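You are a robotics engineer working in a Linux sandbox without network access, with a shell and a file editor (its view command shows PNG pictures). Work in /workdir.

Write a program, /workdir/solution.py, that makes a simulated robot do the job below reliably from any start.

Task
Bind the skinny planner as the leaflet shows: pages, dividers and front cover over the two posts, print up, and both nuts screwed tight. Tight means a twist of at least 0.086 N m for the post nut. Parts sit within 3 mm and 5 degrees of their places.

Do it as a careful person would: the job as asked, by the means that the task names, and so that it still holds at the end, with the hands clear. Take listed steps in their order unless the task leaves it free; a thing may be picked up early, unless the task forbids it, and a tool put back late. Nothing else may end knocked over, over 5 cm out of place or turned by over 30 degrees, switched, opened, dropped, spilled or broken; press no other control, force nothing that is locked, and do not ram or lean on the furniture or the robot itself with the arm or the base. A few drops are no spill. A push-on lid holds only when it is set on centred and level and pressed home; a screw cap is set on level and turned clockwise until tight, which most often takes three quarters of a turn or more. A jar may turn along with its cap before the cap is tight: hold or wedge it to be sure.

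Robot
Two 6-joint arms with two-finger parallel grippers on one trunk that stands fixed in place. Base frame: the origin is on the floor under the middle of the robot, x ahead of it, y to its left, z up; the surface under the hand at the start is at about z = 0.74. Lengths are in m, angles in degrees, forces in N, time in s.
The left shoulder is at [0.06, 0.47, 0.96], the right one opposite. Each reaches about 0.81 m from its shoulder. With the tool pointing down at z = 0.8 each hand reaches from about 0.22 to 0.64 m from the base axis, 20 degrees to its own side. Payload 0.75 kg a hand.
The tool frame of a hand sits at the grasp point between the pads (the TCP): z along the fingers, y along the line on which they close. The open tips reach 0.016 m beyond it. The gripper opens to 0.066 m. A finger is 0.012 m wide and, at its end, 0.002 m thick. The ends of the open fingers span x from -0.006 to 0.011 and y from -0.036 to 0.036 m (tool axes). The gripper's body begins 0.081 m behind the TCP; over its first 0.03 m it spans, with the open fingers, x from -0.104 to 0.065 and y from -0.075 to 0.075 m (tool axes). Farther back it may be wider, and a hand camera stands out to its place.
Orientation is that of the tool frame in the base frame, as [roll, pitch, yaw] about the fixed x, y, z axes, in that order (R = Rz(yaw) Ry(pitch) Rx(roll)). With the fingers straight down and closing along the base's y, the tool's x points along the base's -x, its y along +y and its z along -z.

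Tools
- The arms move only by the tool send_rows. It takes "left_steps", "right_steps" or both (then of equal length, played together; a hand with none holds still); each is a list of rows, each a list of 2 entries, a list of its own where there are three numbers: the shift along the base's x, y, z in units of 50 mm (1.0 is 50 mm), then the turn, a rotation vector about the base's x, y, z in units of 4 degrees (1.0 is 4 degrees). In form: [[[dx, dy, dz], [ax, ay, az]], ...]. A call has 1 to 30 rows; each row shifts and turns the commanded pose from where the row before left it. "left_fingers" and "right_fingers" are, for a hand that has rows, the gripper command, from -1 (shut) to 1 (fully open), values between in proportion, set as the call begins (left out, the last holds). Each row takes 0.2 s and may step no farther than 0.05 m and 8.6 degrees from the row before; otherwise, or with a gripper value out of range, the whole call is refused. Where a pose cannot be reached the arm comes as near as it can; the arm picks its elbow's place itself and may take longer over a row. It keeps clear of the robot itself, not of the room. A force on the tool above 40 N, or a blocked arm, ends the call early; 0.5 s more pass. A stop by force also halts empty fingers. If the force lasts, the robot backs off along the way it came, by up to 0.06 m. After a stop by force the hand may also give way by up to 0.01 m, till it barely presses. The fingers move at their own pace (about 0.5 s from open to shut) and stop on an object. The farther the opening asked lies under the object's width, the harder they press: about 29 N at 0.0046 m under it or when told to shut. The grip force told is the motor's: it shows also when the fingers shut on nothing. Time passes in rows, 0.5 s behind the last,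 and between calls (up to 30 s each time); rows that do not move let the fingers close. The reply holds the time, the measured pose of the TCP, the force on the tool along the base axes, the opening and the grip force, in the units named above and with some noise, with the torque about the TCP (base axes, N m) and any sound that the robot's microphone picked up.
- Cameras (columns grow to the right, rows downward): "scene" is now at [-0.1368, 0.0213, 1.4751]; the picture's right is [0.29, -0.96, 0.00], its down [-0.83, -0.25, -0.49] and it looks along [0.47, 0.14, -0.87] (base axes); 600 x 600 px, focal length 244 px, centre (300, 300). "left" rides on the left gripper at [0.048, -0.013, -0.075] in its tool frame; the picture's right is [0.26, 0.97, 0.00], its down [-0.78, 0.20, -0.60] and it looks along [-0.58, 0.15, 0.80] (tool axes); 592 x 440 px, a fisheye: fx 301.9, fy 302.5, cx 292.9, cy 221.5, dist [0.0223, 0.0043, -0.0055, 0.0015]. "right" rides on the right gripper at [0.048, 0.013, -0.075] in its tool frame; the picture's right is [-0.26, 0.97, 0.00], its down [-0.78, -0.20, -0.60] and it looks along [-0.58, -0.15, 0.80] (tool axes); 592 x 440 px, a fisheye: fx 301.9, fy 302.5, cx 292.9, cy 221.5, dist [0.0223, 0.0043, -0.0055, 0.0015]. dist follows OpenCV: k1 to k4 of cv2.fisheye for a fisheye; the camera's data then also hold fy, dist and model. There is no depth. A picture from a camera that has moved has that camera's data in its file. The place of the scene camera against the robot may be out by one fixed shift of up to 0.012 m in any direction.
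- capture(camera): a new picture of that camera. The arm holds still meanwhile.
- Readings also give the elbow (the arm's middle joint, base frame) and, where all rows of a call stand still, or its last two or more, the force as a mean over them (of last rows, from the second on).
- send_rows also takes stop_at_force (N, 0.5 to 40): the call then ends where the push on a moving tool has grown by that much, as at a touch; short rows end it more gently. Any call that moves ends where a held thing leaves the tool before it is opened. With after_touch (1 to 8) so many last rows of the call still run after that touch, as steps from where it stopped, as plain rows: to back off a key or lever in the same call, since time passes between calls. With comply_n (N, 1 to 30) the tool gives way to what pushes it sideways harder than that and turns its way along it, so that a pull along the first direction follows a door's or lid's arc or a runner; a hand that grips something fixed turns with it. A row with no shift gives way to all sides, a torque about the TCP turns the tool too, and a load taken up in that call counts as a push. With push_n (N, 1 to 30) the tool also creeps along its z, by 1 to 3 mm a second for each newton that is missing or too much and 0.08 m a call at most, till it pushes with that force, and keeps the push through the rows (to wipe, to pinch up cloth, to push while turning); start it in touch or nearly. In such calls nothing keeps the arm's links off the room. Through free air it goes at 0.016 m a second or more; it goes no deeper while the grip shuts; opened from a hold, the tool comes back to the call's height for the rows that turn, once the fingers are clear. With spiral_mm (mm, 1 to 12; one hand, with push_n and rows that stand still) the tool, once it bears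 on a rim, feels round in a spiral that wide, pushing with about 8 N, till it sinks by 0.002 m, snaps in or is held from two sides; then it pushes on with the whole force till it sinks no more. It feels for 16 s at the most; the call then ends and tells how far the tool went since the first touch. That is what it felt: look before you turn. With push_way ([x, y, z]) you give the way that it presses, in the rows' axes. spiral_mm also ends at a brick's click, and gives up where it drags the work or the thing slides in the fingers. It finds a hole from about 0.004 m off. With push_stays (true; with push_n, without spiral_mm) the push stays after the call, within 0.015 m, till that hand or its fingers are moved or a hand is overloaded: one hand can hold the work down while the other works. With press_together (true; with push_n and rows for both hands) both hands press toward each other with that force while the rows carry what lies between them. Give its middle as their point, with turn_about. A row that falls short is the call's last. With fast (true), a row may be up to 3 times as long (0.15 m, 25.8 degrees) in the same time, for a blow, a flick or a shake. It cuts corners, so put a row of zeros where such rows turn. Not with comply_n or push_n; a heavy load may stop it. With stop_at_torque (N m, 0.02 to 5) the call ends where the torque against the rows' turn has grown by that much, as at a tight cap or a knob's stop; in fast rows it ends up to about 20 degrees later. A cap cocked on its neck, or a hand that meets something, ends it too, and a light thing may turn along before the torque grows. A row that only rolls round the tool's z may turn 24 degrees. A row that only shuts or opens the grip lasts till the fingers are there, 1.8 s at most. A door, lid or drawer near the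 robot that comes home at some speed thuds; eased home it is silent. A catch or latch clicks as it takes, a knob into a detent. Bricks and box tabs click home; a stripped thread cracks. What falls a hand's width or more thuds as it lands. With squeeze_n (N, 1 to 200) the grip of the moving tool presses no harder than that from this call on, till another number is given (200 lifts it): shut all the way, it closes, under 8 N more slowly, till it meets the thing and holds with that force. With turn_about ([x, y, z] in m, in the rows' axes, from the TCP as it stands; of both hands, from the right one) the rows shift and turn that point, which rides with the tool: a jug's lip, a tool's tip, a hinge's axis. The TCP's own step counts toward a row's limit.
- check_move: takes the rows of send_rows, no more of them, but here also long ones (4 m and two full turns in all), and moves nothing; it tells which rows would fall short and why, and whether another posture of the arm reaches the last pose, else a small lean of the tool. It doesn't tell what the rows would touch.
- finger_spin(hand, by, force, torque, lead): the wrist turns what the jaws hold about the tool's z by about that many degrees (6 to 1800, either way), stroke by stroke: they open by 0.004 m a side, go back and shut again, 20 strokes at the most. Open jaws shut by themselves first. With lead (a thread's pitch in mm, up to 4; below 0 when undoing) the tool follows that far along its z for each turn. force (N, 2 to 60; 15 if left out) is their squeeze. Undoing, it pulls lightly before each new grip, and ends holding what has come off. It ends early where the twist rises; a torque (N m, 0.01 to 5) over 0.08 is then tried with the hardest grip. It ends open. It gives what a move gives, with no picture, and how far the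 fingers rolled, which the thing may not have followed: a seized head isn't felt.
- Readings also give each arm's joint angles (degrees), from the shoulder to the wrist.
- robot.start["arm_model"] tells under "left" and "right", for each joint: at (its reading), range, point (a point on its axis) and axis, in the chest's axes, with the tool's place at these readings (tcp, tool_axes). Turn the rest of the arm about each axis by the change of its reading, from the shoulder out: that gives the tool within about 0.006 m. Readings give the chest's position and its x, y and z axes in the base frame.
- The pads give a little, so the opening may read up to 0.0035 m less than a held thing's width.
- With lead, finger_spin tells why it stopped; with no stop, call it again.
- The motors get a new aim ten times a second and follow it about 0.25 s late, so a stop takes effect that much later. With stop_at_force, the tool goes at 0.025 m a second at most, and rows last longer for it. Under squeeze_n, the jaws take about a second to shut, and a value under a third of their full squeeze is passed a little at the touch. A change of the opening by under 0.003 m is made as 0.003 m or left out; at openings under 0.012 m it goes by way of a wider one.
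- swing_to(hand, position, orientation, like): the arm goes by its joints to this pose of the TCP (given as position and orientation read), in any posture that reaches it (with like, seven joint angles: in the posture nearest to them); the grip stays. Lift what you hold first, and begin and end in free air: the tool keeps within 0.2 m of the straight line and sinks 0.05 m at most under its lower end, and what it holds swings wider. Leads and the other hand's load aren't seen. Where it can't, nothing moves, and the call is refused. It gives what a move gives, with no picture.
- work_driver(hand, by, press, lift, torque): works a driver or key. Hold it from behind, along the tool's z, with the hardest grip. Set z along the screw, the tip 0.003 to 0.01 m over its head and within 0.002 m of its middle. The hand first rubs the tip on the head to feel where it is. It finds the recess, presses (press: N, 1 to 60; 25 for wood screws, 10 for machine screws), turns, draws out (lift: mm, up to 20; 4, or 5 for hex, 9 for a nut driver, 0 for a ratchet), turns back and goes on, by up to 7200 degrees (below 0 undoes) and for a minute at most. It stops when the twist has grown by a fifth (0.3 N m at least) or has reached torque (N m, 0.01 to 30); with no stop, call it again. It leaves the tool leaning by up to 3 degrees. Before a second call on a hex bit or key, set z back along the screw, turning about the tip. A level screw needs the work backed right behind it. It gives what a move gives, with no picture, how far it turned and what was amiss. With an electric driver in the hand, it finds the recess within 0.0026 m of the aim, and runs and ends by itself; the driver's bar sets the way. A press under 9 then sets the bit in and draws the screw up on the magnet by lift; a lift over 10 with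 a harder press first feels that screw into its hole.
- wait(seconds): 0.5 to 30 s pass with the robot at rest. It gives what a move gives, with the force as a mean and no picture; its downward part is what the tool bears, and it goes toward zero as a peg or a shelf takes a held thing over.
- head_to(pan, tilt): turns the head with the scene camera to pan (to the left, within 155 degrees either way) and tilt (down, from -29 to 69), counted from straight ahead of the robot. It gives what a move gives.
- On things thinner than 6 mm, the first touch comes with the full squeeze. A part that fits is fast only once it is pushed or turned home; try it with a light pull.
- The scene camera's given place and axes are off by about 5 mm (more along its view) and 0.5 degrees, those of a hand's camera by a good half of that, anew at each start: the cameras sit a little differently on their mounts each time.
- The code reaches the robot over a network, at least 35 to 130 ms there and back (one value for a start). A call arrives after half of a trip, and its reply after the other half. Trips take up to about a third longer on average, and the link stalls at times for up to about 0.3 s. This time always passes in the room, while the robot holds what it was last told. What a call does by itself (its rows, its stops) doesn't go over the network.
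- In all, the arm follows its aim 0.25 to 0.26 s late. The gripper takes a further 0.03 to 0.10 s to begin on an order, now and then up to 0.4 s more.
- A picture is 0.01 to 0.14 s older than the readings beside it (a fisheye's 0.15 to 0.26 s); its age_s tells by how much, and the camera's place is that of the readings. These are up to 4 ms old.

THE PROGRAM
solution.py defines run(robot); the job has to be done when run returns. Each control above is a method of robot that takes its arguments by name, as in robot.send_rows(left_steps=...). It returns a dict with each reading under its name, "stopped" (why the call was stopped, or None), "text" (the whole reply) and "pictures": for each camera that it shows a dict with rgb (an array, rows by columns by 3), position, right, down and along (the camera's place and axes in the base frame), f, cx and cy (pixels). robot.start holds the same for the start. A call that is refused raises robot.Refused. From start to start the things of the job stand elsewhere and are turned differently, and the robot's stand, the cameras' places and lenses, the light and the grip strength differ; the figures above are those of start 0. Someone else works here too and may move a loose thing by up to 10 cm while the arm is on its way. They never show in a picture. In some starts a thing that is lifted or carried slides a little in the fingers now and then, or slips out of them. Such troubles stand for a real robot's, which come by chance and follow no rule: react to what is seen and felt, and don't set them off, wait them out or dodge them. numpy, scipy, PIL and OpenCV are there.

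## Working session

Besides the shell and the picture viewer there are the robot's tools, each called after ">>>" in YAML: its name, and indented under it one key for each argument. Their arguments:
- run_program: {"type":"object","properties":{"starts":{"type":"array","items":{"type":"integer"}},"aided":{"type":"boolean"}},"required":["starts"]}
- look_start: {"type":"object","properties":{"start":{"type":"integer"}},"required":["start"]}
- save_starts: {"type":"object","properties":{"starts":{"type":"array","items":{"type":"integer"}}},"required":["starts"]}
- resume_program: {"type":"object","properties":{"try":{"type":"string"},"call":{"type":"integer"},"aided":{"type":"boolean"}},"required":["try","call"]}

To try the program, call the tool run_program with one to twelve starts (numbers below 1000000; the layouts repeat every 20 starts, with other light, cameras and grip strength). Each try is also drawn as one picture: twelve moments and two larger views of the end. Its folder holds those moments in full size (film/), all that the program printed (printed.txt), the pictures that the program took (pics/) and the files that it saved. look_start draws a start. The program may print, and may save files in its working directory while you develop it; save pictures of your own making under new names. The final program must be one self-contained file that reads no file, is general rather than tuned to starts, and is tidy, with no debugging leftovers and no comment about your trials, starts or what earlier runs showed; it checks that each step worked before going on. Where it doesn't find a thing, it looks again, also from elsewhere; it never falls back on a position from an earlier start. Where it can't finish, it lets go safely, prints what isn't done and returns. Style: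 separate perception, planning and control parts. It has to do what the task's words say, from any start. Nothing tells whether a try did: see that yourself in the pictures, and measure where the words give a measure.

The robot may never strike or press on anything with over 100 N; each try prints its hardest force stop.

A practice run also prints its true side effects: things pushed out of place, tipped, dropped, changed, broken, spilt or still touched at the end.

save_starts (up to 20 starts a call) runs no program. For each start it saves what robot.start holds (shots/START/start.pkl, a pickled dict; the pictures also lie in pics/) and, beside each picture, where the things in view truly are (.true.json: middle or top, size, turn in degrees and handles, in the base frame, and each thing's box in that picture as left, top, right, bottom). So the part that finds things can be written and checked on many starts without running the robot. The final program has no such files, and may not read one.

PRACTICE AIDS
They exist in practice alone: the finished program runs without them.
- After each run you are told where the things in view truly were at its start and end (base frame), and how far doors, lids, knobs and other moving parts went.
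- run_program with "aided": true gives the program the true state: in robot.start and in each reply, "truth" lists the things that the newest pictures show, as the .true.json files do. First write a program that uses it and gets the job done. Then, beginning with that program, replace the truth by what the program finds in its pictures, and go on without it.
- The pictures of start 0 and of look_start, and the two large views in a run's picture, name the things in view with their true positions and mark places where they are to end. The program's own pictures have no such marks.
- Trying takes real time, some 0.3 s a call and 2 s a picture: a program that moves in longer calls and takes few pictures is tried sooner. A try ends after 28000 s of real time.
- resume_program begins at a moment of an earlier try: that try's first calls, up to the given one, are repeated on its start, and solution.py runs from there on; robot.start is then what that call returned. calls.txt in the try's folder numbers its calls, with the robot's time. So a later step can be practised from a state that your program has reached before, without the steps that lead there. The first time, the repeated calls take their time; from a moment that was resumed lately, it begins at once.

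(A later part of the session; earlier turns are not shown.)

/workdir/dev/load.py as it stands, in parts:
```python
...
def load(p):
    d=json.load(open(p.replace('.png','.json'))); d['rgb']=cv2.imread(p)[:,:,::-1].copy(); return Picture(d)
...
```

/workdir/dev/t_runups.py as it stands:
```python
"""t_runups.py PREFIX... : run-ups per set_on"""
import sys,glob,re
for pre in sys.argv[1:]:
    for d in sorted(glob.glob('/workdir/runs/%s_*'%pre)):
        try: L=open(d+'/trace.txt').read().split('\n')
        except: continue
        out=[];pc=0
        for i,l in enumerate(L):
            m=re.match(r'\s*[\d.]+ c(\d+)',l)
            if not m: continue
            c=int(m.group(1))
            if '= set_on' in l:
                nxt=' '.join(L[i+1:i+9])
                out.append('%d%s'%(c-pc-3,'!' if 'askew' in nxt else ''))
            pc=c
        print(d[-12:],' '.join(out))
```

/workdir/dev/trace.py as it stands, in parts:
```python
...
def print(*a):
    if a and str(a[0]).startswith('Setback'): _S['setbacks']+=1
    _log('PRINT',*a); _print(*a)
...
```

```bash
cd /workdir; cat > dev/t16.py <<'EOF'
import pickle,glob,sys,numpy as np
np.set_printoptions(precision=1,suppress=True,linewidth=220)
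O=[o for f in glob.glob('runs/%s_*/out.pkl'%sys.argv[1]) for o in pickle.load(open(f,'rb'))]
for n in sorted({o[0] for o in O}):
    E=np.array([o[4] for o in O if o[0]==n]); J=np.array([o[5] for o in O if o[0]==n])
    N=np.linalg.norm(E,axis=2)
    first=[(np.nonzero(x<1.3)[0].tolist()+[9])[0] for x in N]
    print(n,len(E),'median',np.median(N,0),'p90',np.percentile(N,90,0),'first<1.3',np.bincount(first,minlength=10)[[0,1,2,3,4,5,9]])
    print('   joint rms last3',np.round(np.sqrt((J[:,3:]**2).mean((0,1))),2).tolist(),'first',np.round(np.sqrt((J[:,0]**2).mean(0)),2).tolist())
print(np.array([o[3] for o in O if o[0]=='A'])[:10])
EOF
python dev/t16.py 030
```

```text
A 28 median [1.2 1.  1.2 1.  0.9 1.2] p90 [1.8 1.8 1.8 2.  2.1 1.9] first<1.3 [16  7  3  1  0  1  0]
   joint rms last3 [0.18, 0.13, 0.13, 0.3, 0.18, 0.41] first [0.11, 0.18, 0.2, 0.29, 0.2, 0.39]
B 28 median [1.2 1.  0.9 0.7 0.8 0.8] p90 [2.  1.5 1.3 1.2 1.2 1.4] first<1.3 [20  6  2  0  0  0  0]
   joint rms last3 [0.14, 0.12, 0.15, 0.22, 0.2, 0.29] first [0.14, 0.23, 0.22, 0.3, 0.22, 0.42]
C 28 median [1.4 0.8 0.6 0.7 0.6 0.5] p90 [2.  1.3 1.1 1.4 1.1 1.2] first<1.3 [13 13  1  1  0  0  0]
   joint rms last3 [0.12, 0.12, 0.15, 0.2, 0.23, 0.27] first [0.15, 0.17, 0.19, 0.26, 0.23, 0.35]
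D 28 median [1.3 0.8 0.7 0.7 0.8 0.8] p90 [2.  1.3 1.3 1.  1.3 1.5] first<1.3 [14 11  2  1  0  0  0]
   joint rms last3 [0.12, 0.13, 0.14, 0.22, 0.18, 0.3] first [0.15, 0.2, 0.18, 0.24, 0.17, 0.34]
E 28 median [1.1 1.  0.9 0.8 1.1 1.2] p90 [2.1 1.5 1.5 1.5 1.5 1.8] first<1.3 [17  7  2  2  0  0  0]
   joint rms last3 [0.11, 0.13, 0.16, 0.21, 0.16, 0.21] first [0.17, 0.18, 0.24, 0.28, 0.24, 0.48]
[[-0.   1.7  0.7 -0.  -2.4  0. ]
 [ 0.   2.7  0.9  0.  -3.6 -0. ]
 [ 0.   2.4  0.8 -0.  -3.2  0. ]
 [ 0.   2.5  0.8 -1.8 -3.   2.2]
 [ 0.   1.8  0.7  0.  -2.5 -0. ]
 [ 0.   1.7  0.6  0.2 -2.3 -0.4]
 [ 0.   1.7  0.6 -0.6 -2.3  0.7]
 [-0.   2.   0.7 -0.  -2.8  0. ]
 [ 0.   1.5  0.7  0.  -2.2 -0. ]
 [-0.   2.4  0.8 -0.  -3.3  0. ]]
```

```bash
cd /workdir; grep -n "RUN_UP\|run_up\|settle(" src/*.py; for r in 028_start600 029_start627 029_start629 029_start638; do echo == $r; grep -B14 "PRINT Setback: the .* askew" runs/$r/trace.txt | grep "pick\|look_with_load\|PRINT\|TRUE\|set_on\|descend" | cut -c1-260; done
```

```text
src/h_arm.py:20:    RUN_UP = np.array([1.5, 1.5, 1.5, 1.5, -1.5, 1.5]) * DEG
src/h_arm.py:145:    def run_up(self, angles, way, trust):
src/h_arm.py:150:    def settle(self, angles, way, is_there):
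src/h_arm.py:154:            self.run_up(angles, way, trust)
src/h_arm.py:164:        self.settle(angles, angles - self.angles_for(above), lambda: is_near(self.tool, goal, 1.3 * MM))
src/h_arm.py:183:        self.run_up(angles + 9 * MM * upward, self.RUN_UP, 1.0)
src/h_arm.py:184:        self.settle(angles + 5 * MM * upward, self.RUN_UP, is_there)
src/j_task.py:407:        arm.run_up(angles, arm.RUN_UP, 0.6)
src/j_task.py:421:            arm.settle(arm.angles_for(tool), arm.RUN_UP, lambda: is_near(arm.tool, tool, 1.3 * MM))
== 028_start600
 252.3 c174  p67      TRUE tealtab(258,265,812|69,t0)
 252.3 c175  p68      = look_with_load  -> . toolT<261.8 257.7 819.5|2.5 0.0 -110.5> w55.1 F[6.6, -5.1, -3.9] gripT<-1.3 0.2 5.9|2.3 0.3 -179.8> 
 266.4 c181  p68      = set_on left T<350.4 250.6 781.9|2.3 0.3 -110.4> -> None err [-4.1  1.9 -5.   0.6  1.1  0.2] 
 266.4 c182  p69      TRUE backcove(340,255,757|70,t0) notepage(339,255,745|70,t0) tealtab(341,260,771|70,t6)
 266.4 c183  p70      = look_with_load  -> . toolT<346.0 252.0 776.9|1.0 0.4 -110.2> w53.7 F[-2.5, 2.9, 3.0] gripT<-1.3 0.0 3.6|7.1 0.5 -179.7> 
 269.8 c186  p71      TRUE tealtab(260,266,820|69,t0)
 269.8 c187  p72      = look_with_load  -> . toolT<264.4 258.1 825.1|7.6 0.1 -110.8> w53.7 F[5.9, -5.7, -4.4] gripT<-1.4 -0.0 3.5|7.2 0.6 -179.7> 
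 269.8 c187  p72  PRINT Setback: the teal divider sits askew between the fingers.
== 029_start627
 386.4 c241  p62      TRUE strifron(454,160,812|-9,t1)
 386.4 c241  p62      = look_with_load  -> . toolT<457.9 156.9 819.2|-0.7 -0.4 -9.5> w55.3 F[10.4, -7.6, -3.9] gripT<-1.8 0.0 5.4|0.6 0.2 -0.3> 
 422.7 c254  p62      = set_on left T<443.5 245.0 781.4|0.6 0.2 -9.8> -> None err [ 0.9 -0.8  2.5 -0.1 -0.2 -0.2] 
 422.7 c255  p63      TRUE backcove(437,249,757|-9,t0) notepage(438,249,745|-9,t0) weekpage(438,248,753|-9,t0) orantab(444,247,757|-9,t0) strifron(440,247,775|-10,t5)
 422.7 c255  p63      = look_with_load  -> . toolT<444.3 244.2 784.0|0.6 0.0 -10.0> w55.0 F[-2.9, 1.5, 8.5] gripT<-2.1 0.8 7.9|-4.0 -0.0 0.6> 
 426.1 c258  p64      TRUE tealtab(443,249,749|-9,t0) montpage(437,249,761|-10,t0) strifron(448,161,807|-10,t1)
 426.1 c259  p65      = look_with_load  -> . toolT<451.1 158.4 816.1|-3.6 0.3 -9.8> w55.0 F[-8.9, 6.3, 2.3] gripT<-2.1 0.9 7.9|-4.2 0.2 0.6> 
 426.1 c259  p65  PRINT Setback: the front cover sits askew between the fingers.
== 029_start629
 216.7 c149  p49      TRUE tealtab(395,175,765|-27,t35)
 266.0 c163  p52    = pick teal divider leg 4.8 left hold<0.0 0.0 0.0|0.0 7.5 180.0> <387.5 179.7 767.4|34.2 0.1 -26.1>-><373.8 188.0 778.0|0.0 0.0 -26.2> last -> None toolT<383.9 174.6 839.5|-34.5 6.2 150.6> w55.0 F[-0.9, 0.6, -5.6] gripT<-2.7 0.0 12.6|0.0 7.
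 268.6 c165  p53      TRUE backcove(378,191,757|-26,t0) notepage(379,192,745|-26,t0) tealtab(363,109,807|-26,t5)
 268.6 c166  p54      = look_with_load  -> . toolT<353.8 116.2 821.3|-0.7 7.1 153.9> w55.0 F[7.2, -9.5, -5.0] gripT<-2.8 -1.8 10.6|-6.6 7.5 179.0> 
 268.6 c166  p54  PRINT Setback: the teal divider sits askew between the fingers.
== 029_start638
 202.9 c132  p46      TRUE tealtab(386,190,819|190,t1)
 202.9 c132  p46      = look_with_load  -> . toolT<396.7 199.9 826.8|-0.4 6.8 10.7> w55.3 F[5.7, -4.4, -4.2] gripT<-1.2 0.1 6.2|0.4 7.2 -179.9> 
 243.4 c147  p46      = set_on left T<360.3 279.8 782.2|0.4 7.2 11.0> -> None err [-1.2 -1.2 -0.8 -0.2  0.2  0.3] 
 243.4 c148  p47      TRUE backcove(350,265,757|193,t0) notepage(349,266,745|193,t0) tealtab(350,269,772|191,t12)
 243.4 c148  p47      = look_with_load  -> . toolT<359.1 278.7 781.5|0.3 7.5 11.3> w53.6 F[2.3, 0.0, 7.9] gripT<-0.9 1.7 7.6|12.4 8.0 -178.9> 
 247.0 c151  p48      TRUE tealtab(380,191,810|189,t1)
 247.0 c152  p49      = look_with_load  -> . toolT<391.8 199.0 819.5|12.5 8.4 10.7> w53.6 F[-8.3, 7.4, 1.1] gripT<-1.0 1.7 7.4|12.7 8.0 -178.8> 
 247.0 c152  p49  PRINT Setback: the teal divider sits askew between the fingers.
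```

```bash
cd /workdir; awk '$1>1090' runs/029_start621/trace.txt | cut -c1-230 | head -120
```

```text
1099.2 c594  p141   = descend left T<320.6 551.7 764.0|0.0 0.0 0.0> T<320.6 551.7 778.0|0.0 0.0 0.0> -> None [ 2.7 -0.7  0.8] [-3.9  1.2  0.9] [3.3 0.7 0.1] [-3.3 -0.2 -0.7] [ 0.9 -0.2 -0.6] 
1102.4 c596  p141   = pick nut leg 1.3 left hold<1.5 0.0 0.0|0.0 0.0 0.0> <319.1 551.7 756.0|0.0 0.0 0.0>-><468.5 236.7 785.0|0.0 0.0 98.6> last -> None toolT<324.4 552.3 819.0|-0.1 0.3 0.4> w13.9 F[-0.4, 0.7, -6.7] gripT<2.4 0.0 
1102.4 c596  p141   > set_nut 0
1107.8 c598  p142     TRUE postnut(331,595,753|177,t90) postnut(458,275,806|9,t3)
1107.8 c599  p143     TRUE postnut(331,595,753|177,t90) postnut(458,275,806|9,t3)
1107.8 c599  p143     = sight_held nut <450.1 266.6 810.2|2.7 -1.2 98.2> -> fit 0.83 <449.5 267.7 808.6|2.7 -1.2 98.2>  
1107.8 c599  p143     = look_with_load  -> . toolT<450.1 268.9 817.7|2.7 -1.2 98.2> w13.9 F[-7.5, 4.6, 1.8] gripT<1.3 -0.4 9.1|-0.0 -0.0 0.0> 
1107.8 c599  p143     = sight_stack front cover <428.2 233.6 767.0|0.0 0.0 -148.6> -> fit 0.85 <428.0 233.3 767.3|0.4 0.0 -148.7>  
1107.8 c599  p143     = sight_posts <428.1 233.3 775.0|0.0 0.0 -148.7> -> fit 1.00 <426.7 233.6 775.0|0.0 0.0 -148.7>  
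1107.8 c599  p143     MODE seems high
1119.6 c604  p143     = set_on left T<467.1 238.0 792.1|-0.0 -0.0 98.5> -> None err [-1.7  0.3 -3.5  0.2  0.4  0. ] 
1122.4 c605  p143     = wiggle left -> None z788.2 
1132.4 c611  p143   = turn_nut 271/270 t0.060 p10 free left 1888 z787.9 w13.9 F[-4.8 3.2 7.7] T0.02 -> z787.3 w13.9 F[-5.2 1.4 8.4] T0.15
1132.4 c611  p143   > has_nut 0
1145.3 c615  p144     TRUE backcove(435,243,757|209,t0) notepage(436,242,745|209,t0) tealtab(430,239,749|209,t0) weekpage(435,243,753|209,t0) orantab(430,240,757|209,t0) montpage(435,242,761|209,t0) strifron(435,242,765|209,t0) po
1145.3 c615  p144     = sight_stack front cover <428.1 233.3 767.0|0.0 0.0 -148.7> -> fit 0.90 <426.1 233.5 766.7|0.2 -0.1 -151.5>  
1145.3 c615  p144   = has_nut  -> True  
1145.3 c615  p144   > has_nut 0
1147.2 c617  p145     = sight_stack front cover <426.1 233.6 767.0|0.0 0.0 -151.5> -> fit 0.93 <426.2 233.5 766.6|0.2 -0.1 -151.5>  
1147.2 c617  p145   = has_nut  -> True  
1150.4 c619  p145 > fit_nut 1
1150.4 c619  p145   > make_room 
1150.4 c619  p145   > has_nut 1
1150.4 c619  p145   = has_nut  -> False  
1154.8 c621  p146   = spot_nuts 0.756 [0.12, 0.62, -0.45, 0.85] -> [<484.8 243.6 756.0|0.0 0.0 0.0>, <374.4 193.2 756.0|0.0 0.0 0.0>]  
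1154.8 c621  p146   > overview <374.4 193.2 756.0|0.0 0.0 0.0>
1158.1 c625  p148   = overview  -> .  
1158.1 c625  p148   = spot_nuts 0.756 [0.1744, 0.5744, -0.0068, 0.3932] -> [<374.8 191.2 756.0|0.0 0.0 0.0>, <478.0 239.2 756.0|0.0 0.0 0.0>, <408.4 200.8 756.0|0.0 0.0 0.0>, <421.6 228.4 756.0|0.0 0.0 0.0>]  
1161.0 c629  p150   = sight_nuts <374.8 191.2 756.0|0.0 0.0 0.0> 0.11 -> []  
1163.5 c633  p152   = sight_nuts <421.6 228.4 756.0|0.0 0.0 0.0> 0.11 -> []  
1163.5 c633  p152   > overview <340.0 250.0 0.0|0.0 0.0 0.0>
1167.2 c636  p153   = overview  -> .  
1167.2 c636  p153   = spot_nuts 0.756 [0.14, 0.54, 0.05, 0.45] -> [<374.0 192.8 756.0|0.0 0.0 0.0>, <480.8 234.8 756.0|0.0 0.0 0.0>, <408.8 198.8 756.0|0.0 0.0 0.0>, <422.0 227.6 756.0|0.0 0.0 0.0>]  
1170.2 c639  p154   = sight_nuts <374.0 192.8 756.0|0.0 0.0 0.0> 0.11 -> []  
1172.6 c643  p156   = sight_nuts <422.0 227.6 756.0|0.0 0.0 0.0> 0.11 -> []  
1172.6 c643  p156   > overview <340.0 0.0 0.0|0.0 0.0 0.0>
1176.9 c646  p157   = overview  -> .  
1176.9 c646  p157   = spot_tray [<346.4 -45.5 750.0|0.0 0.0 2.1>, <346.4 -45.5 750.0|0.0 0.0 -2.9>, <346.4 -45.5 750.0|0.0 0.0 7.1>, <346.4 -45.5 750.0|0.0 0.0 -7.9>, <346.4 -45.5 750.0|0.0 0.0 12.1>] -> <345.0 -45.9 750.0|0.0 0.0
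1176.9 c646  p157   = spot_nuts 0.756 [0.14, 0.54, -0.2, 0.2] -> []  
1176.9 c646  p157   > overview <340.0 500.0 0.0|0.0 0.0 0.0>
1182.2 c650  p159   = overview  -> .  
1182.2 c650  p159   = spot_tray [<365.6 566.7 750.0|0.0 0.0 -7.4>, <365.6 566.7 750.0|0.0 0.0 -12.4>, <365.6 566.7 750.0|0.0 0.0 -2.4>, <365.6 566.7 750.0|0.0 0.0 -17.4>, <365.6 566.7 750.0|0.0 0.0 2.6>] -> <366.1 565.5 750.0|0.0 
1182.2 c650  p159   = spot_nuts 0.756 [0.14, 0.54, 0.3, 0.7] -> [<329.6 588.0 756.0|0.0 0.0 0.0>]  
1185.9 c654  p161   = spot_tray [<366.1 565.5 750.0|0.0 0.0 -7.6>, <366.1 565.5 750.0|0.0 0.0 -12.6>, <366.1 565.5 750.0|0.0 0.0 -2.6>, <366.1 565.5 750.0|0.0 0.0 -17.6>, <366.1 565.5 750.0|0.0 0.0 2.4>] -> <365.9 566.6 750.0|0.0 
1185.9 c654  p161   = sight_nuts <329.6 588.0 756.0|0.0 0.0 0.0> 0.11 -> [<323.0 588.6 753.4|0.0 -90.0 -2.3>]  
1185.9 c656  p161   = choose_leg nut <323.0 588.6 753.3|0.0 -90.0 -2.3> <403.4 200.2 785.0|0.0 0.0 90.2> [] False -> leg 9.8 left hold<0.8 0.0 1.3|0.0 -60.0 0.0> T<333.0 588.2 753.3|0.0 -90.0 -2.3>-><275.0 -60.0 759.0|0.0 30.0 -60
1191.7 c659  p163   = spot_tray [<365.9 566.6 750.0|0.0 0.0 -7.5>, <365.9 566.6 750.0|0.0 0.0 -12.5>, <365.9 566.6 750.0|0.0 0.0 -2.5>, <365.9 566.6 750.0|0.0 0.0 -17.5>, <365.9 566.6 750.0|0.0 0.0 2.5>] -> <365.9 565.9 750.0|0.0 
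1191.7 c659  p163   = sight_nuts T<333.0 588.2 753.3|0.0 -90.0 -2.3> 0.11 -> [T<333.5 589.2 750.5|0.1 -90.0 -1.6>]  
1210.8 c667  p163   = descend left T<336.3 589.0 763.8|0.0 30.0 -1.5> T<336.3 589.0 777.8|0.0 30.0 -1.5> -> None [-1.2 -0.6  1.4] [-1.   0.7  1.9] [3.7 0.7 5. ] [-4.1 -0.6 -0.9] [6.  0.5 7.9] 
1212.8 c668  p163   ! pick Setback the fingers didn't get down round the nut
1212.8 c668  p163 ! fit_nut Setback the fingers didn't get down round the nut
1212.8 c668  p163 PRINT Setback: the fingers didn't get down round the nut.
1215.3 c670  p163 > fit_nut 1
1215.3 c670  p163   > make_room 
1215.3 c670  p163   > has_nut 1
1215.3 c670  p163   = has_nut  -> False  
1215.3 c674  p163   = choose_leg nut T<333.5 589.0 753.3|0.1 -90.0 -1.6> <403.4 200.2 785.0|0.0 0.0 90.2> [] False -> leg 9.9 left hold<0.8 0.0 1.3|0.0 -60.0 0.0> T<333.5 589.0 753.3|0.1 -90.0 -1.6>-><275.0 -30.0 759.0|0.0 30.0 -9
1219.7 c677  p165   = spot_tray [<365.9 565.9 750.0|0.0 0.0 -7.5>, <365.9 565.9 750.0|0.0 0.0 -12.5>, <365.9 565.9 750.0|0.0 0.0 -2.5>, <365.9 565.9 750.0|0.0 0.0 -17.5>, <365.9 565.9 750.0|0.0 0.0 2.5>] -> <366.2 566.2 750.0|0.0 
1219.7 c677  p165   = sight_nuts T<333.5 589.0 753.3|0.1 -90.0 -1.6> 0.11 -> [T<334.0 589.6 750.3|-0.0 -90.0 -2.0>]  
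1246.7 c688  p165   = descend left T<336.7 589.3 763.8|-0.0 30.0 -2.0> T<336.7 589.3 777.8|-0.0 30.0 -2.0> -> None [-1.7 -0.   1.2] [4.4 2.5 5.4] [-1.8 -1.3  1.3] [-1.1 -0.2  1. ] [1.3 0.1 2.5] [-0.1  1.1  1.6] [ 0.5 -0.3  2.4] [2
1249.6 c690  p165   NOTE send_rows stopped in row 3 (left hand): the held thing left the tool; the commanded pose is now the measured one
1249.6 c690  p165   ! pick Setback the left arm fell short (stopped in row 3 (left hand): the held thing left the tool; the commanded pose is now the measured one)
1249.6 c690  p165 ! fit_nut Setback the left arm fell short (stopped in row 3 (left hand): the held thing left the tool; the commanded pose is now the measured one)
1249.6 c690  p165 PRINT Setback: the left arm fell short (stopped in row 3 (left hand): the held thing left the tool; the commanded pose is now the measured one).
1254.0 c693  p165 > fit_nut 1
1254.0 c693  p165   > make_room 
1254.0 c693  p165   > has_nut 1
1254.0 c693  p165   = has_nut  -> False  
1254.0 c693  p165   > overview <335.1 583.7 756.0|0.0 0.0 -89.8>
1256.7 c696  p166     TRUE postnut(318,553,754|165,t90) pagetray(372,584,749|-7,t0)
1256.7 c697  p167   = overview  -> .  
1256.7 c697  p167   = spot_tray [<366.2 566.2 750.0|0.0 0.0 -7.5>, <366.2 566.2 750.0|0.0 0.0 -12.5>, <366.2 566.2 750.0|0.0 0.0 -2.5>, <366.2 566.2 750.0|0.0 0.0 -17.5>, <366.2 566.2 750.0|0.0 0.0 2.5>] -> <370.4 576.5 750.0|0.0 
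1256.7 c697  p167   = spot_nuts 0.756 [0.1351, 0.5351, 0.3837, 0.7837] -> [<315.1 548.1 756.0|0.0 0.0 0.0>]  
1260.1 c701  p169   = spot_tray [<370.4 576.5 750.0|0.0 0.0 -7.8>, <370.4 576.5 750.0|0.0 0.0 -12.8>, <370.4 576.5 750.0|0.0 0.0 -2.8>, <370.4 576.5 750.0|0.0 0.0 -17.8>, <370.4 576.5 750.0|0.0 0.0 2.2>] -> <368.7 578.1 750.0|0.0 
1260.1 c701  p169   = sight_nuts <315.1 548.1 756.0|0.0 0.0 0.0> 0.11 -> [<318.9 545.5 752.7|-0.1 90.0 -15.1>]  
1260.1 c717  p169   = choose_leg nut <318.7 545.5 753.3|-0.1 90.0 -15.1> <403.4 200.2 785.0|0.0 0.0 90.2> [] False -> leg 9.2 left hold<0.8 0.0 -1.3|0.0 60.0 0.0> T<309.1 548.1 753.3|-0.1 90.0 -15.1>-><275.0 30.0 759.0|0.0 -30.0 -
1272.5 c720  p171   = spot_tray [<368.7 578.1 750.0|0.0 0.0 -7.6>, <368.7 578.1 750.0|0.0 0.0 -12.6>, <368.7 578.1 750.0|0.0 0.0 -2.6>, <368.7 578.1 750.0|0.0 0.0 -17.6>, <368.7 578.1 750.0|0.0 0.0 2.4>] -> <368.1 579.2 750.0|0.0 
1272.5 c720  p171   = sight_nuts T<309.1 548.1 753.3|-0.1 90.0 -15.1> 0.11 -> [T<316.0 548.0 744.2|-0.0 0.0 -0.0>]  
1272.5 c720  p171   = choose_leg nut T<310.3 548.7 753.3|-0.0 0.0 -0.0> <403.4 200.2 785.0|0.0 0.0 90.2> [] True -> None  
1279.2 c722  p172   = spot_nuts 0.756 [0.12, 0.62, -0.45, 0.85] -> [<484.8 243.6 756.0|0.0 0.0 0.0>, <374.4 193.2 756.0|0.0 0.0 0.0>]  
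1279.2 c722  p172   > overview <374.4 193.2 756.0|0.0 0.0 0.0>
1282.4 c725  p173   = overview  -> .  
1282.4 c725  p173   = spot_nuts 0.756 [0.1744, 0.5744, -0.0068, 0.3932] -> [<374.8 191.2 756.0|0.0 0.0 0.0>, <478.0 239.2 756.0|0.0 0.0 0.0>, <408.4 202.0 756.0|0.0 0.0 0.0>, <422.8 229.6 756.0|0.0 0.0 0.0>]  
1285.3 c728  p174   = sight_nuts <374.8 191.2 756.0|0.0 0.0 0.0> 0.11 -> []  
1287.7 c731  p175   = sight_nuts <422.8 229.6 756.0|0.0 0.0 0.0> 0.11 -> []  
1287.7 c731  p175   > overview <340.0 250.0 0.0|0.0 0.0 0.0>
1291.2 c735  p177   = overview  -> .  
1291.2 c735  p177   = spot_nuts 0.756 [0.14, 0.54, 0.05, 0.45] -> [<374.0 192.8 756.0|0.0 0.0 0.0>, <479.6 234.8 756.0|0.0 0.0 0.0>, <408.8 198.8 756.0|0.0 0.0 0.0>]  
1294.4 c739  p179   = sight_nuts <374.0 192.8 756.0|0.0 0.0 0.0> 0.11 -> []  
1294.4 c739  p179   > overview <340.0 0.0 0.0|0.0 0.0 0.0>
1298.6 c743  p181   = overview  -> .  
1298.6 c743  p181   = spot_tray [<345.0 -45.9 750.0|0.0 0.0 1.8>, <345.0 -45.9 750.0|0.0 0.0 -3.2>, <345.0 -45.9 750.0|0.0 0.0 6.8>, <345.0 -45.9 750.0|0.0 0.0 -8.2>, <345.0 -45.9 750.0|0.0 0.0 11.8>] -> <345.2 -46.2 750.0|0.0 0.0
1298.6 c743  p181   = spot_nuts 0.756 [0.14, 0.54, -0.2, 0.2] -> []  
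1298.6 c743  p181   > overview <340.0 500.0 0.0|0.0 0.0 0.0>
1304.1 c747  p183   = overview  -> .  
1304.1 c747  p183   = spot_tray [<368.1 579.2 750.0|0.0 0.0 -7.6>, <368.1 579.2 750.0|0.0 0.0 -12.6>, <368.1 579.2 750.0|0.0 0.0 -2.6>, <368.1 579.2 750.0|0.0 0.0 -17.6>, <368.1 579.2 750.0|0.0 0.0 2.4>] -> <369.0 575.9 750.0|0.0 
1304.1 c747  p183   = spot_nuts 0.756 [0.14, 0.54, 0.3, 0.7] -> [<315.2 546.0 756.0|0.0 0.0 0.0>]  
1307.5 c751  p185   = spot_tray [<369.0 575.9 750.0|0.0 0.0 -7.9>, <369.0 575.9 750.0|0.0 0.0 -12.9>, <369.0 575.9 750.0|0.0 0.0 -2.9>, <369.0 575.9 750.0|0.0 0.0 -17.9>, <369.0 575.9 750.0|0.0 0.0 2.1>] -> <368.8 578.0 750.0|0.0 
1307.5 c751  p185   = sight_nuts <315.2 546.0 756.0|0.0 0.0 0.0> 0.11 -> [<309.3 548.2 753.0|-0.1 -90.0 -15.2>]  
1307.5 c767  p185   = choose_leg nut <309.3 548.2 753.3|-0.1 -90.0 -15.2> <403.4 200.2 785.0|0.0 0.0 90.2> [] False -> leg 9.2 left hold<0.8 0.0 -1.3|0.0 60.0 0.0> <309.3 548.2 753.3|-0.1 -90.0 -15.2>-><275.0 30.0 759.0|0.0 -30.0 
1319.9 c770  p187   = spot_tray [<368.8 578.0 750.0|0.0 0.0 -7.7>, <368.8 578.0 750.0|0.0 0.0 -12.7>, <368.8 578.0 750.0|0.0 0.0 -2.7>, <368.8 578.0 750.0|0.0 0.0 -17.7>, <368.8 578.0 750.0|0.0 0.0 2.3>] -> <368.4 579.1 750.0|0.0 
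1319.9 c770  p187   = sight_nuts <309.3 548.2 753.3|-0.1 -90.0 -15.2> 0.11 -> [<316.1 548.2 754.5|0.0 0.0 -15.2>]  
1319.9 c771  p187   = choose_leg nut <315.1 548.3 756.0|0.0 0.0 -15.2> <403.4 200.2 785.0|0.0 0.0 90.2> [] True -> leg 0.3 left hold<1.5 0.0 0.0|0.0 0.0 0.0> <315.1 548.3 756.0|0.0 0.0 0.0>-><403.4 200.2 785.0|0.0 0.0 90.2> last  
1325.0 c774  p189   = spot_tray [<368.4 579.1 750.0|0.0 0.0 -7.6>, <368.4 579.1 750.0|0.0 0.0 -12.6>, <368.4 579.1 750.0|0.0 0.0 -2.6>, <368.4 579.1 750.0|0.0 0.0 -17.6>, <368.4 579.1 750.0|0.0 0.0 2.4>] -> <368.5 577.9 750.0|0.0 
1325.0 c774  p189   = sight_nuts <315.1 548.3 756.0|0.0 0.0 0.0> 0.11 -> [<309.0 548.1 753.2|0.0 -90.0 -14.9>]  
1325.0 c790  p189   = choose_leg nut <308.9 548.1 753.3|0.0 -90.0 -14.9> <403.4 200.2 785.0|0.0 0.0 90.2> [] True -> leg 9.2 left hold<0.8 0.0 -1.3|0.0 60.0 0.0> <308.9 548.1 753.3|0.0 -90.0 -14.9>-><275.0 30.0 759.0|0.0 -30.0 -12
1337.0 c793  p191   = spot_tray [<368.5 577.9 750.0|0.0 0.0 -7.6>, <368.5 577.9 750.0|0.0 0.0 -12.6>, <368.5 577.9 750.0|0.0 0.0 -2.6>, <368.5 577.9 750.0|0.0 0.0 -17.6>, <368.5 577.9 750.0|0.0 0.0 2.4>] -> <368.3 579.2 750.0|0.0 
1337.0 c793  p191   = sight_nuts <308.9 548.1 753.3|0.0 -90.0 -14.9> 0.11 -> [<315.8 548.4 754.7|0.0 0.0 -14.9>]  
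1337.0 c794  p191   = choose_leg nut <314.8 548.4 756.0|0.0 0.0 -14.9> <403.4 200.2 785.0|0.0 0.0 90.2> [] True -> leg 0.3 left hold<1.5 0.0 0.0|0.0 0.0 0.0> <314.8 548.4 756.0|0.0 0.0 0.0>-><403.4 200.2 785.0|0.0 0.0 90.2> last  
1342.3 c797  p193   = spot_tray [<368.3 579.2 750.0|0.0 0.0 -7.6>, <368.3 579.2 750.0|0.0 0.0 -12.6>, <368.3 579.2 750.0|0.0 0.0 -2.6>, <368.3 579.2 750.0|0.0 0.0 -17.6>, <368.3 579.2 750.0|0.0 0.0 2.4>] -> <368.5 577.9 750.0|0.0 
1342.3 c797  p193   = sight_nuts <314.8 548.4 756.0|0.0 0.0 0.0> 0.11 -> [<309.1 548.4 752.7|0.3 -90.0 -16.6>]  
1342.3 c797  p193   > overview <340.0 -250.0 0.0|0.0 0.0 0.0>
1348.7 c801  p194   = overview  -> .  
1348.7 c801  p194   = spot_nuts 0.756 [0.14, 0.54, -0.45, -0.05] -> [<534.8 -332.4 756.0|0.0 0.0 0.0>, <534.8 -364.8 756.0|0.0 0.0 0.0>]  
1348.7 c801  p194   > overview <340.0 700.0 0.0|0.0 0.0 0.0>
1354.8 c806  p196   = overview  -> .  
1354.8 c806  p196   = spot_tray [<368.5 577.9 750.0|0.0 0.0 -7.7>, <368.5 577.9 750.0|0.0 0.0 -12.7>, <368.5 577.9 750.0|0.0 0.0 -2.7>, <368.5 577.9 750.0|0.0 0.0 -17.7>, <368.5 577.9 750.0|0.0 0.0 2.3>] -> <371.3 576.8 750.0|0.0 
1354.8 c806  p196   = spot_nuts 0.756 [0.14, 0.54, 0.5, 0.9] -> [<316.4 549.2 756.0|0.0 0.0 0.0>]  
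1358.5 c809  p197   = spot_tray [<371.3 576.8 750.0|0.0 0.0 -7.8>, <371.3 576.8 750.0|0.0 0.0 -12.8>, <371.3 576.8 750.0|0.0 0.0 -2.8>, <371.3 576.8 750.0|0.0 0.0 -17.8>, <371.3 576.8 750.0|0.0 0.0 2.2>] -> <368.4 577.8 750.0|0.0 
1358.5 c809  p197   = sight_nuts <316.4 549.2 756.0|0.0 0.0 0.0> 0.11 -> [<318.7 545.4 753.1|-0.3 90.0 -15.2>]  
```

```bash
cd /workdir; python dev/t_runups.py 028 029; cat >> dev/t16.py <<'EOF'
for n in sorted({o[0] for o in O}):
    E=np.array([o[4] for o in O if o[0]==n])[:,2:]
    L=np.linalg.norm(E[...,:2],axis=2)
    print(n,'lateral median %.2f p90 %.2f <0.5: %.2f'%(np.median(L),np.percentile(L,90),(L<.5).mean()),'z rms %.2f'%np.sqrt((E[...,2]**2).mean()))
    J=np.array([o[5] for o in O if o[0]==n])[:,2:]
    print('   lag1 corr',np.round((J[:,1:]*J[:,:-1]).mean((0,1))/(J**2).mean((0,1)),2).tolist())
np.set_printoptions(precision=2)
for o in [o for o in O if o[0]=='E'][:3]: print(o[5].T)
EOF
python dev/t16.py 030 | tail -29
```

```text
028_start600 1 4 3! 5 3 4 12 2 3 4 12
028_start601 12 6 3 12 4 6 3 12
028_start602 4 3 4 3 5 1 2 9
028_start603 2 6 1 7 1 4 2 2
028_start604 12 12 12 2 6 6 1 2 5
028_start605 2 5 2 2 5 3 1 4
028_start606 9 2 4 2 1 1 1 1
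028_start607 2 8 4 3 2 2 3 1
028_start608 12 3 3 9 12 6 2 12 5 5
028_start609 2 5 12 10 4 4 3 4 1
028_start610 1 4 3 8 2 1 2 1
028_start611 6 3 1 3 12 1 12
029_start621 12 12 12 12 4 4 12 3 8 2
029_start622 1 12 12 12 7 8 5 2 3
029_start624 12 7 12 2 4 6 1 4 12 7 3
029_start627 12 3 1 1 12 10! 12 1 2
029_start629 1 1 8 8 6 3 2 4 3
029_start631 4 2 6 11 5 2 2 1
029_start633 4 4 2 1 6 1 11 9 3
029_start638 2 12! 6 3 4 9 3 4 4
 [-0.   2.4  0.8 -0.  -3.3  0. ]]
A lateral median 0.92 p90 1.98 <0.5: 0.22 z rms 0.51
   lag1 corr [-0.6, -0.06, 0.05, -0.72, -0.05, -0.71]
B lateral median 0.61 p90 1.12 <0.5: 0.40 z rms 0.49
   lag1 corr [0.15, -0.22, -0.08, -0.35, -0.01, -0.11]
C lateral median 0.48 p90 0.96 <0.5: 0.54 z rms 0.49
   lag1 corr [0.04, 0.06, -0.05, -0.03, -0.09, 0.05]
D lateral median 0.50 p90 1.07 <0.5: 0.50 z rms 0.52
   lag1 corr [-0.24, 0.14, -0.12, -0.25, -0.12, -0.31]
E lateral median 0.80 p90 1.44 <0.5: 0.25 z rms 0.62
   lag1 corr [-0.13, -0.23, -0.1, -0.25, -0.14, -0.2]
[[ 0.1   0.04 -0.03  0.06 -0.05  0.24]
 [ 0.01 -0.05 -0.01 -0.16  0.2   0.04]
 [ 0.28  0.16  0.12  0.29 -0.06 -0.09]
 [ 0.14  0.13  0.13  0.    0.25 -0.52]
 [-0.59 -0.11 -0.21 -0.23  0.16 -0.06]
 [ 0.23 -0.03  0.11  0.08 -0.3   0.31]]
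[[ 0.1  -0.08  0.08 -0.12  0.11  0.27]
 [-0.16  0.28  0.08  0.06  0.08  0.2 ]
 [ 0.26 -0.04 -0.25 -0.17  0.09 -0.01]
 [-0.16  0.32 -0.16  0.16  0.    0.16]
 [-0.19 -0.14  0.17  0.2  -0.17  0.  ]
 [ 0.8  -0.26  0.27 -0.48  0.18  0.11]]
[[-0.13 -0.1   0.09  0.02 -0.04  0.08]
 [-0.07 -0.13  0.12  0.01 -0.31  0.01]
 [ 0.21  0.06 -0.22 -0.01  0.3  -0.13]
 [ 0.14  0.12  0.16  0.    0.06  0.14]
 [-0.1  -0.11  0.36  0.   -0.08  0.16]
 [-0.06  0.08  0.05  0.3  -0.31  0.25]]
```

```bash
cd /workdir; cat dev/mont.py; python dev/mont.py 029_start621 2 1 169 171 187 189; cat src/i_find.py
```

```text
"""mont.py RUN cols scale p p p  (p = capture count column of trace.txt)"""
import sys,glob,os
from PIL import Image, ImageDraw
def pics(run):
    d=run if os.path.isdir(run) else '/workdir/runs/'+run
    fs=sorted(glob.glob(d+'/pics/*.png'),key=lambda f:int(os.path.basename(f).split('_')[0]))
    return [None]+[f for f in fs if not os.path.basename(f).startswith('000_')]
def mont(files,out='m.png',cols=3,scale=1.0,crop=None,labels=None):
    ims=[Image.open(f).convert('RGB') for f in files]
    if crop: ims=[i.crop(crop) for i in ims]
    w,h=max(i.width for i in ims),max(i.height for i in ims); w=int(w*scale);h=int(h*scale)
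    W=Image.new('RGB',(cols*w,((len(ims)+cols-1)//cols)*h))
    for k,(i,f) in enumerate(zip(ims,labels or files)):
        i=i.resize((int(i.width*scale),int(i.height*scale)),Image.LANCZOS); ImageDraw.Draw(i).text((3,3),f.split('/')[-1],fill=(255,255,0))
        W.paste(i,((k%cols)*w,(k//cols)*h))
    W.save(out)
if __name__=='__main__':
    if os.path.exists('/workdir/m.png'): os.remove('/workdir/m.png')
    P=pics(sys.argv[1]); cols=int(sys.argv[2]); sc=float(sys.argv[3])
    mont([P[int(n)] for n in sys.argv[4:]],'/workdir/m.png',cols,sc,labels=['p'+n for n in sys.argv[4:]])
# ======================================================================================
# Control: finding things with both arms
# ======================================================================================

class Crew:
    """The two arms, of which one works while the other is parked, and what they have seen."""
    OVERVIEW_Z = 1.02
    SWEEP = [shift(x, y) for x, y in product((0.34, 0.46), (0.25, 0.0, 0.5, -0.25, 0.7))]
    CALIBRATION_VIEWS = [(0, 0, 0.84, 0), (0.02, 0.03, 0.816, 70), (0.02, -0.03, 0.816, -70), (0.03, 0, 0.816, 0)]

    def __init__(self, robot):
        self.robot = robot
        self.arms = [Arm(robot, hand) for hand in ("left", "right")]
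        self.scene_gains = white_balance(Picture(robot.start["pictures"]["scene"]))
        self.at_work = list(self.arms)
        self.arm = None
        self.bench = Bench()

    def park(self, but=None):
        for arm in [arm for arm in self.at_work if arm is not but]:
            arm.travel(flat_pose(0.27, 0.85 * arm.chain.shoulder[1, 3], 0.97, 0) @ DOWN)
            self.at_work.remove(arm)

    def use(self, arm):
        self.park(but=arm)
        self.arm, self.at_work = arm, [arm]
        return arm

    def look_from(self, view, arm=None):
        """A picture with the tool at a pose, by the nearer arm if none is given; None if it's out of reach."""
        arm = arm or min(self.arms, key=lambda arm: apart(view, arm.chain.shoulder))
        if strain(arm.model, view) == np.inf or not self.use(arm).accepts(lifted(arm.tool), view):
            return None
        arm.travel(view)
        return arm.look(learn_mount=not arm.model.landmarks)

    def overview(self, centre):
        return self.look_from(flat_pose(max(centre[0, 3] - 0.085, 0.26), centre[1, 3], self.OVERVIEW_Z, 0) @ DOWN)

    def spot(self, picture, part, area):
        """Places where a picture from afar seems to show the part, other than those known."""
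        bench = self.bench
        if part is NUT:
            places = [place for place in spot_nuts(picture, bench.usual_height(NUT), area)
                      if not bench.is_at_post(place) and all(apart(place, nut) > 20 * MM for nut in bench.places[NUT])]
        else:
            places = spot_sheets(picture, part, bench.usual_height(part), area, PLAUSIBLE, part is not bench.top)
        return list(filter(bench.is_before_leaflet, places))

    def note_tray(self, picture, guesses):
        """Notes a tray near one of the guesses, and tells whether the picture shows one."""
        tray = spot_tray(picture, guesses)
        if tray is not None:
            self.bench.note_tray(tray)
        return tray is not None

    def review_trays(self, picture, centre):
        """Measures the trays round a place anew: they may have slid, and each arm sees them a little differently."""
        for known in [tray for tray in self.bench.trays if apart(tray, centre) < 0.17]:
            self.note_tray(picture, [known @ flat_pose(0, 0, 0, yaw * DEG) for yaw in (0, -5, 5, -10, 10)])

    def survey(self, centre):
        """Notes the sheets that lie round a place, their tray and the nut in it."""
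        picture, bench, area = self.overview(centre), self.bench, area_round(centre, 0.24)
        if picture is None:
            return
        for part in LEAFLET_ORDER:
            if not bench.places[part] and part not in bench.bound:
                bench.places[part] = spot_sheets(picture, part, bench.usual_height(part), area, SURE)[:1]
        sheets = [place for part in LEAFLET_ORDER for place in bench.places[part] if apart(place, centre) < 0.2]
        if self.note_tray(picture, [sheet @ inverse(slot) for sheet, slot in product([centre, *sheets], TRAY_SLOTS)]):
            bench.places[NUT] += [place for place in self.spot(picture, NUT, area)
                                  if bench.ground(place[None, :3, 3], 3 * MM)[0] == TRAY_FLOOR_Z][:1]

    def learn_from(self, picture, fit, z):
        """Lets the arm learn from a sheet that lies level at a known height; gives the sheet's pose."""
        arm = self.arm
        if not arm.model.landmarks or tilt_of(fit.place) > 1.5 * DEG or abs(fit.place[2, 3] - z) > 3 * MM:
            return fit.place
        landmark = Landmark(levelled(fit.place, z), z)
        arm.model.learn(landmark, arm.angles, fit)
        picture.pose = arm.model.camera(arm.angles)
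        return landmark.place

    def measure(self, picture, part, guess):
        """The pose of a part near the guess in a close picture; or None."""
        bench = self.bench
        if part is not NUT:
            fit = sight_sheet(picture, part, guess)
            if fit is None or not bench.is_before_leaflet(fit.place):
                return None
            if part is bench.top and (fit.support < SURE or bench.is_on_sheet(fit.place[None, :3, 3])):
                return None
            return self.learn_from(picture, fit, bench.usual_height(part))
        self.review_trays(picture, guess)
        for place in sight_nuts(picture, guess, 0.11):
            if bench.is_before_leaflet(place) and not bench.is_at_post(place):
                z = bench.ground(place[None, :3, 3])[0] + (NUT.width / 2 if is_on_side(place) else NUT.thickness)
                return seen_at_height(picture, place, z) if place[2, 3] < z + 5 * MM else place
        return None

    def inspect(self, part, guess):
        picture = self.look_from(flat_pose(np.clip(guess[0, 3] + 0.01, 0.25, 0.46), guess[1, 3], 0.84, 0) @ DOWN)
        return None if picture is None else self.measure(picture, part, guess)

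    def look_round(self, part, centre):
        """Yields the places of a part that an overview hints at and a close look bears out."""
        picture = self.overview(centre)
        if picture is None:
            return
        self.review_trays(picture, centre)
        for guess in self.spot(picture, part, area_round(centre, 0.2))[:2]:
            place = self.inspect(part, guess)
            if place is not None:
                yield place

    def hunt(self, part):
        """Yields the places of a part that may be anywhere, beginning with the head camera's hints."""
        self.park()
        scene = take_picture(self.robot, "scene", self.scene_gains)
        for centre in self.spot(scene, part, WORK_AREA)[:2] + self.SWEEP:
            yield from self.look_round(part, centre)

    def find(self, part):
        for place in self.hunt(part):
            return levelled(place, self.bench.usual_height(part))
        raise Setback(f"the {part.name} can't be found")

    def calibrate(self, part):
        """Finds a sheet and learns the errors of the arm next to it from several views; gives its pose."""
        place = self.find(part)
        arm, landmark = self.arm, Landmark(place, place[2, 3])
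        for x, y, z, yaw in self.CALIBRATION_VIEWS:
            view = at_height(shift(x, y) @ flat_pose(*landmark.place[:3, 3], yaw * DEG), z) @ DOWN
            if strain(arm.model, view) < np.inf and arm.accepts(view):
                arm.travel(view)
                fit = sight_sheet(arm.look(learn_mount=True), part, landmark.place)
                if fit is not None:
                    arm.model.learn(landmark, arm.angles, fit)
        if len(landmark.sightings) < 2 or arm.model.worst_miss(landmark) > 1.5 * MM:
            arm.model.forget(landmark)
            raise Setback(f"the views of the {part.name} don't agree")
        return landmark.place
```

View /workdir/m.png

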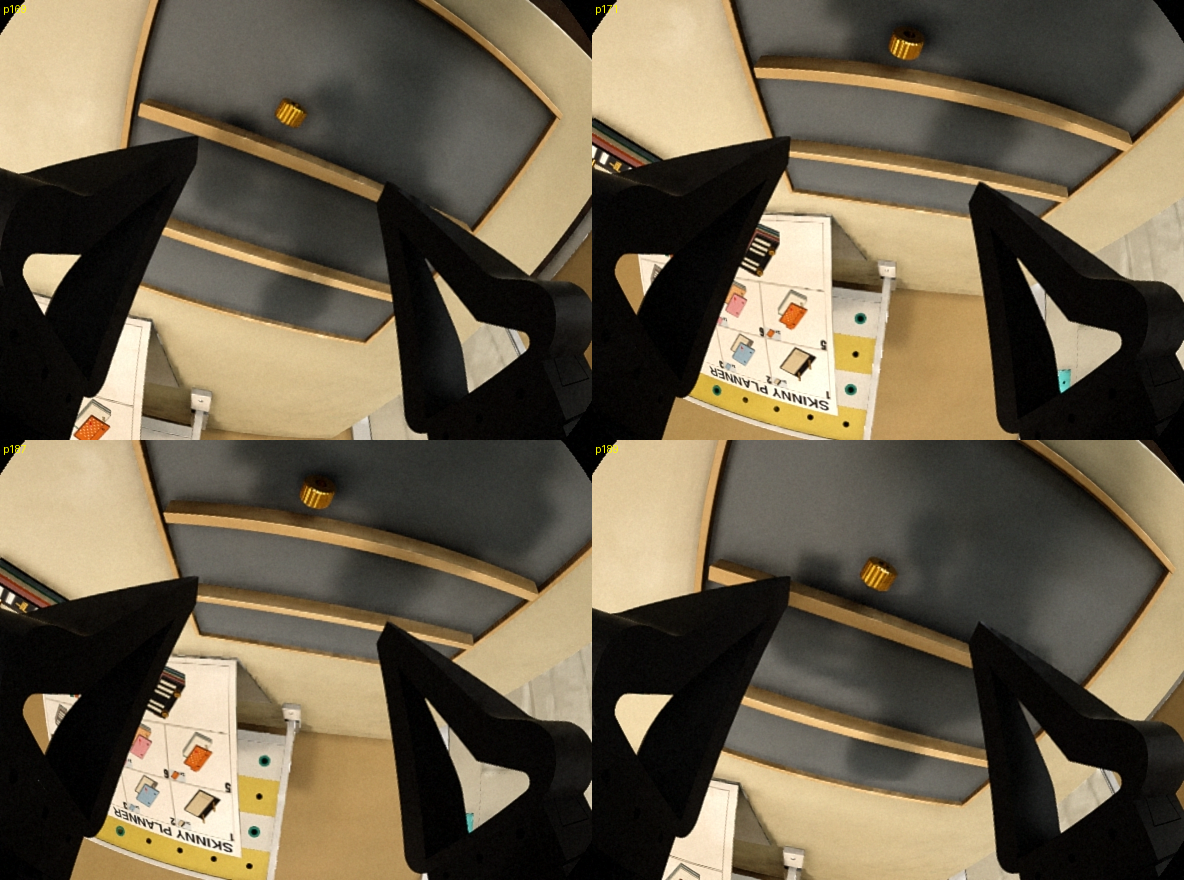

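```bash
cd /workdir; grep -n "def sight_nuts" -B45 -A75 src/e_sight.py
```

```text
193-        contrasts.append(under(values, (ring / ring.sum() - beside / beside.sum()).astype(np.float32)))
194-    scores = np.sort(contrasts, 0)[:sides].mean(0) * cv2.erode(shown.astype(np.uint8), (radius < 5).astype(np.uint8))
195-    return [flat_pose(x, y, z, 0) for row, column, x, y in peaks(scores, area, pitch, 15 * MM, count)
196-            if scores[row, column] > 0.25]
197-
198-
199-def brass_spots(picture, z, area, pitch, sides):
200-    bands = (2.5, 6.5), (10, 15)
201-    return ring_candidates(picture, z, area, pitch, lambda red, _, blue: np.log(red / blue), bands, sides, 6)
202-
203-
204-def spot_nuts(picture, z, area):
205-    """Where a picture taken from afar shows nuts, likeliest first."""
206-    return brass_spots(picture, z, area, 1.2 * MM, 2)
207-
208-
209-def fit_upright_nut(picture, spot):
210-    starts = [seen_at_height(picture, spot, spot[2, 3] + rise * MM) for rise in (0, -7, 7)]
211-    spread = [3 * MM] * 3 + [1e-3, 1e-3, 1e-4]
212-    return best_fit(picture, np.vstack([NUT.edges, NUT_BORE]), starts, spread, NUT_REACHES)
213-
214-
215-def stripes_at(picture, spot):
216-    """How plainly the picture shows parallel stripes round a spot, from 0 to 1, and their direction."""
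217-    image, _ = top_view(picture, spot[2, 3], area_round(spot, 3.1 * MM), 0.25 * MM)
218-    slope_x, slope_y = np.gradient(np.log(np.maximum(image[..., 0], 0) + 10))
219-    doubled = ((slope_x + 1j * slope_y) ** 2) / np.sqrt(slope_x ** 2 + slope_y ** 2 + 1e-6)
220-    return abs(doubled.sum()) / (np.abs(doubled).sum() + 1e-6), np.angle(-doubled.sum()) / 2
221-
222-
223-def fit_nuts_on_side(picture, spots):
224-    """Yields fits of nuts that lie on their sides at the spots, which shows by their knurls."""
225-    red, _, blue = np.moveaxis(np.maximum(picture.image, 0) + 10, -1, 0)
226-    brass = copy(picture)
227-    brass.image = np.dstack([100 * np.clip(np.log(red / blue), 0.4, 0.9)] * 3)
228-    for spot in spots:
229-        plainness, yaw = stripes_at(picture, spot)
230-        if plainness > 0.4:
231-            middle = seen_at_height(picture, spot, spot[2, 3] - 3 * MM) @ flat_pose(0, 0, 0, yaw)
232-            place = middle @ tipped(0, np.pi / 2) @ shift(z=NUT.thickness / 2)
233-            edges = nut_side_edges(carry(inverse(place), picture.pose[:3, 3]))
234-            starts = [place @ shift(0, y * MM, z * MM) for y, z in product((0, -1, 1, -2, 2), (0, -1, 1))]
235-            yield best_fit(brass, edges, starts, [2 * MM] * 3 + [2 * DEG, 1e-3, 1e-4], NUT_REACHES[1:])
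236-
237-
238:def sight_nuts(picture, guess, reach):
239-    """Measures the nuts within `reach` of the guess in a close picture, nearest first and turned like it.
240-
241-    A nut that glints has no colour, but it still has its dark bore.
242-    """
243-    z, area = guess[2, 3], area_round(guess, reach + 15 * MM)
244-    bores = ring_candidates(picture, z, area, 0.6 * MM, lambda red, *_: np.log(red), ((3.5, 6.5), (0.5, 2.2)), 2, 5)
245-    upright = [fit_upright_nut(picture, spot) for spot in bores + brass_spots(picture, z, area, 0.6 * MM, 6)]
246-    on_side = fit_nuts_on_side(picture, brass_spots(picture, z, area, 0.6 * MM, 2))
247-    places = []
248-    for fit in [*on_side, *sorted(upright, key=lambda fit: -fit.support)]:
249-        is_as_guessed = is_on_side(guess) and is_on_side(fit.place) and apart(fit.place, guess) < 25 * MM
250-        enough = 0.35 if is_as_guessed else PLAUSIBLE
251-        if fit.support > enough and all(apart(fit.place, other) > 12 * MM for other in places):
252-            flipped = min((fit.place @ flip for flip in NUT_FLIPS), key=lambda place: turn_between(place, guess))
253-            places.append(flipped if is_on_side(flipped) else flat_pose(*fit.place[:3, 3], yaw_of(guess)))
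254-    return sorted(places, key=lambda place: apart(place, guess))
255-
256-
257-def shows_nut(picture, place):
258-    """Whether the top face of a nut at this place would have the colour or the glint of brass."""
259-    pixels = picture.pixels_of(carry(place, [circle_edges(0, 0, 5, count=24)[:, POINT]]))
260-    red, _, blue = np.maximum(picture.sample(pixels)[picture.shows(pixels)], 0).T
261-    brass = np.maximum(np.log((red + 10) / (blue + 10)), (red - 130) / 100)
262-    return len(brass) > 6 and np.percentile(brass, 30) > 0.7
263-
264-
265-def sight_nut_face(picture, guess):
266-    """The pose of a nut's top face that is close to the guess; the guess where the picture doesn't tell."""
267-    starts = [guess @ shift(x * MM, y * MM) for x, y in ((0, 0), (1, 0), (-1, 0), (0, 1), (0, -1))]
268-    fit = best_fit(picture, NUT_FACE, starts, [1 * MM] * 3 + [1e-4] * 3, (4, 3, 2, 2))
269-    return seen_at_height(picture, fit.place, guess[2, 3]) if fit.support > 0.5 else guess
270-
271-
272-def spot_tray(picture, guesses):
273-    """The pose of a tray that lies near one of the guesses; or None. It's slid about till all sides fit."""
274-    spread, reaches = [5 * MM, 5 * MM, 1 * MM, 0.3 * DEG, 0.3 * DEG, 3 * DEG], (8, 5, 3, 2)
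275-    fit = best_fit(picture, TRAY_EDGES, [at_height(guess, TRAY_RIM_Z) for guess in guesses], spread, reaches)
276-    for x, y in ((0, 1), (1, 0), (0, 1)):
277-        slid = [levelled(fit.place @ shift(x * way, y * way), TRAY_RIM_Z) for way in np.arange(-56, 57, 7) * MM]
278-        fit = best_fit(picture, TRAY_EDGES, slid, spread, reaches)
279-    return levelled(fit.place, TRAY_RIM_Z) if fit.support > 0.7 else None
```

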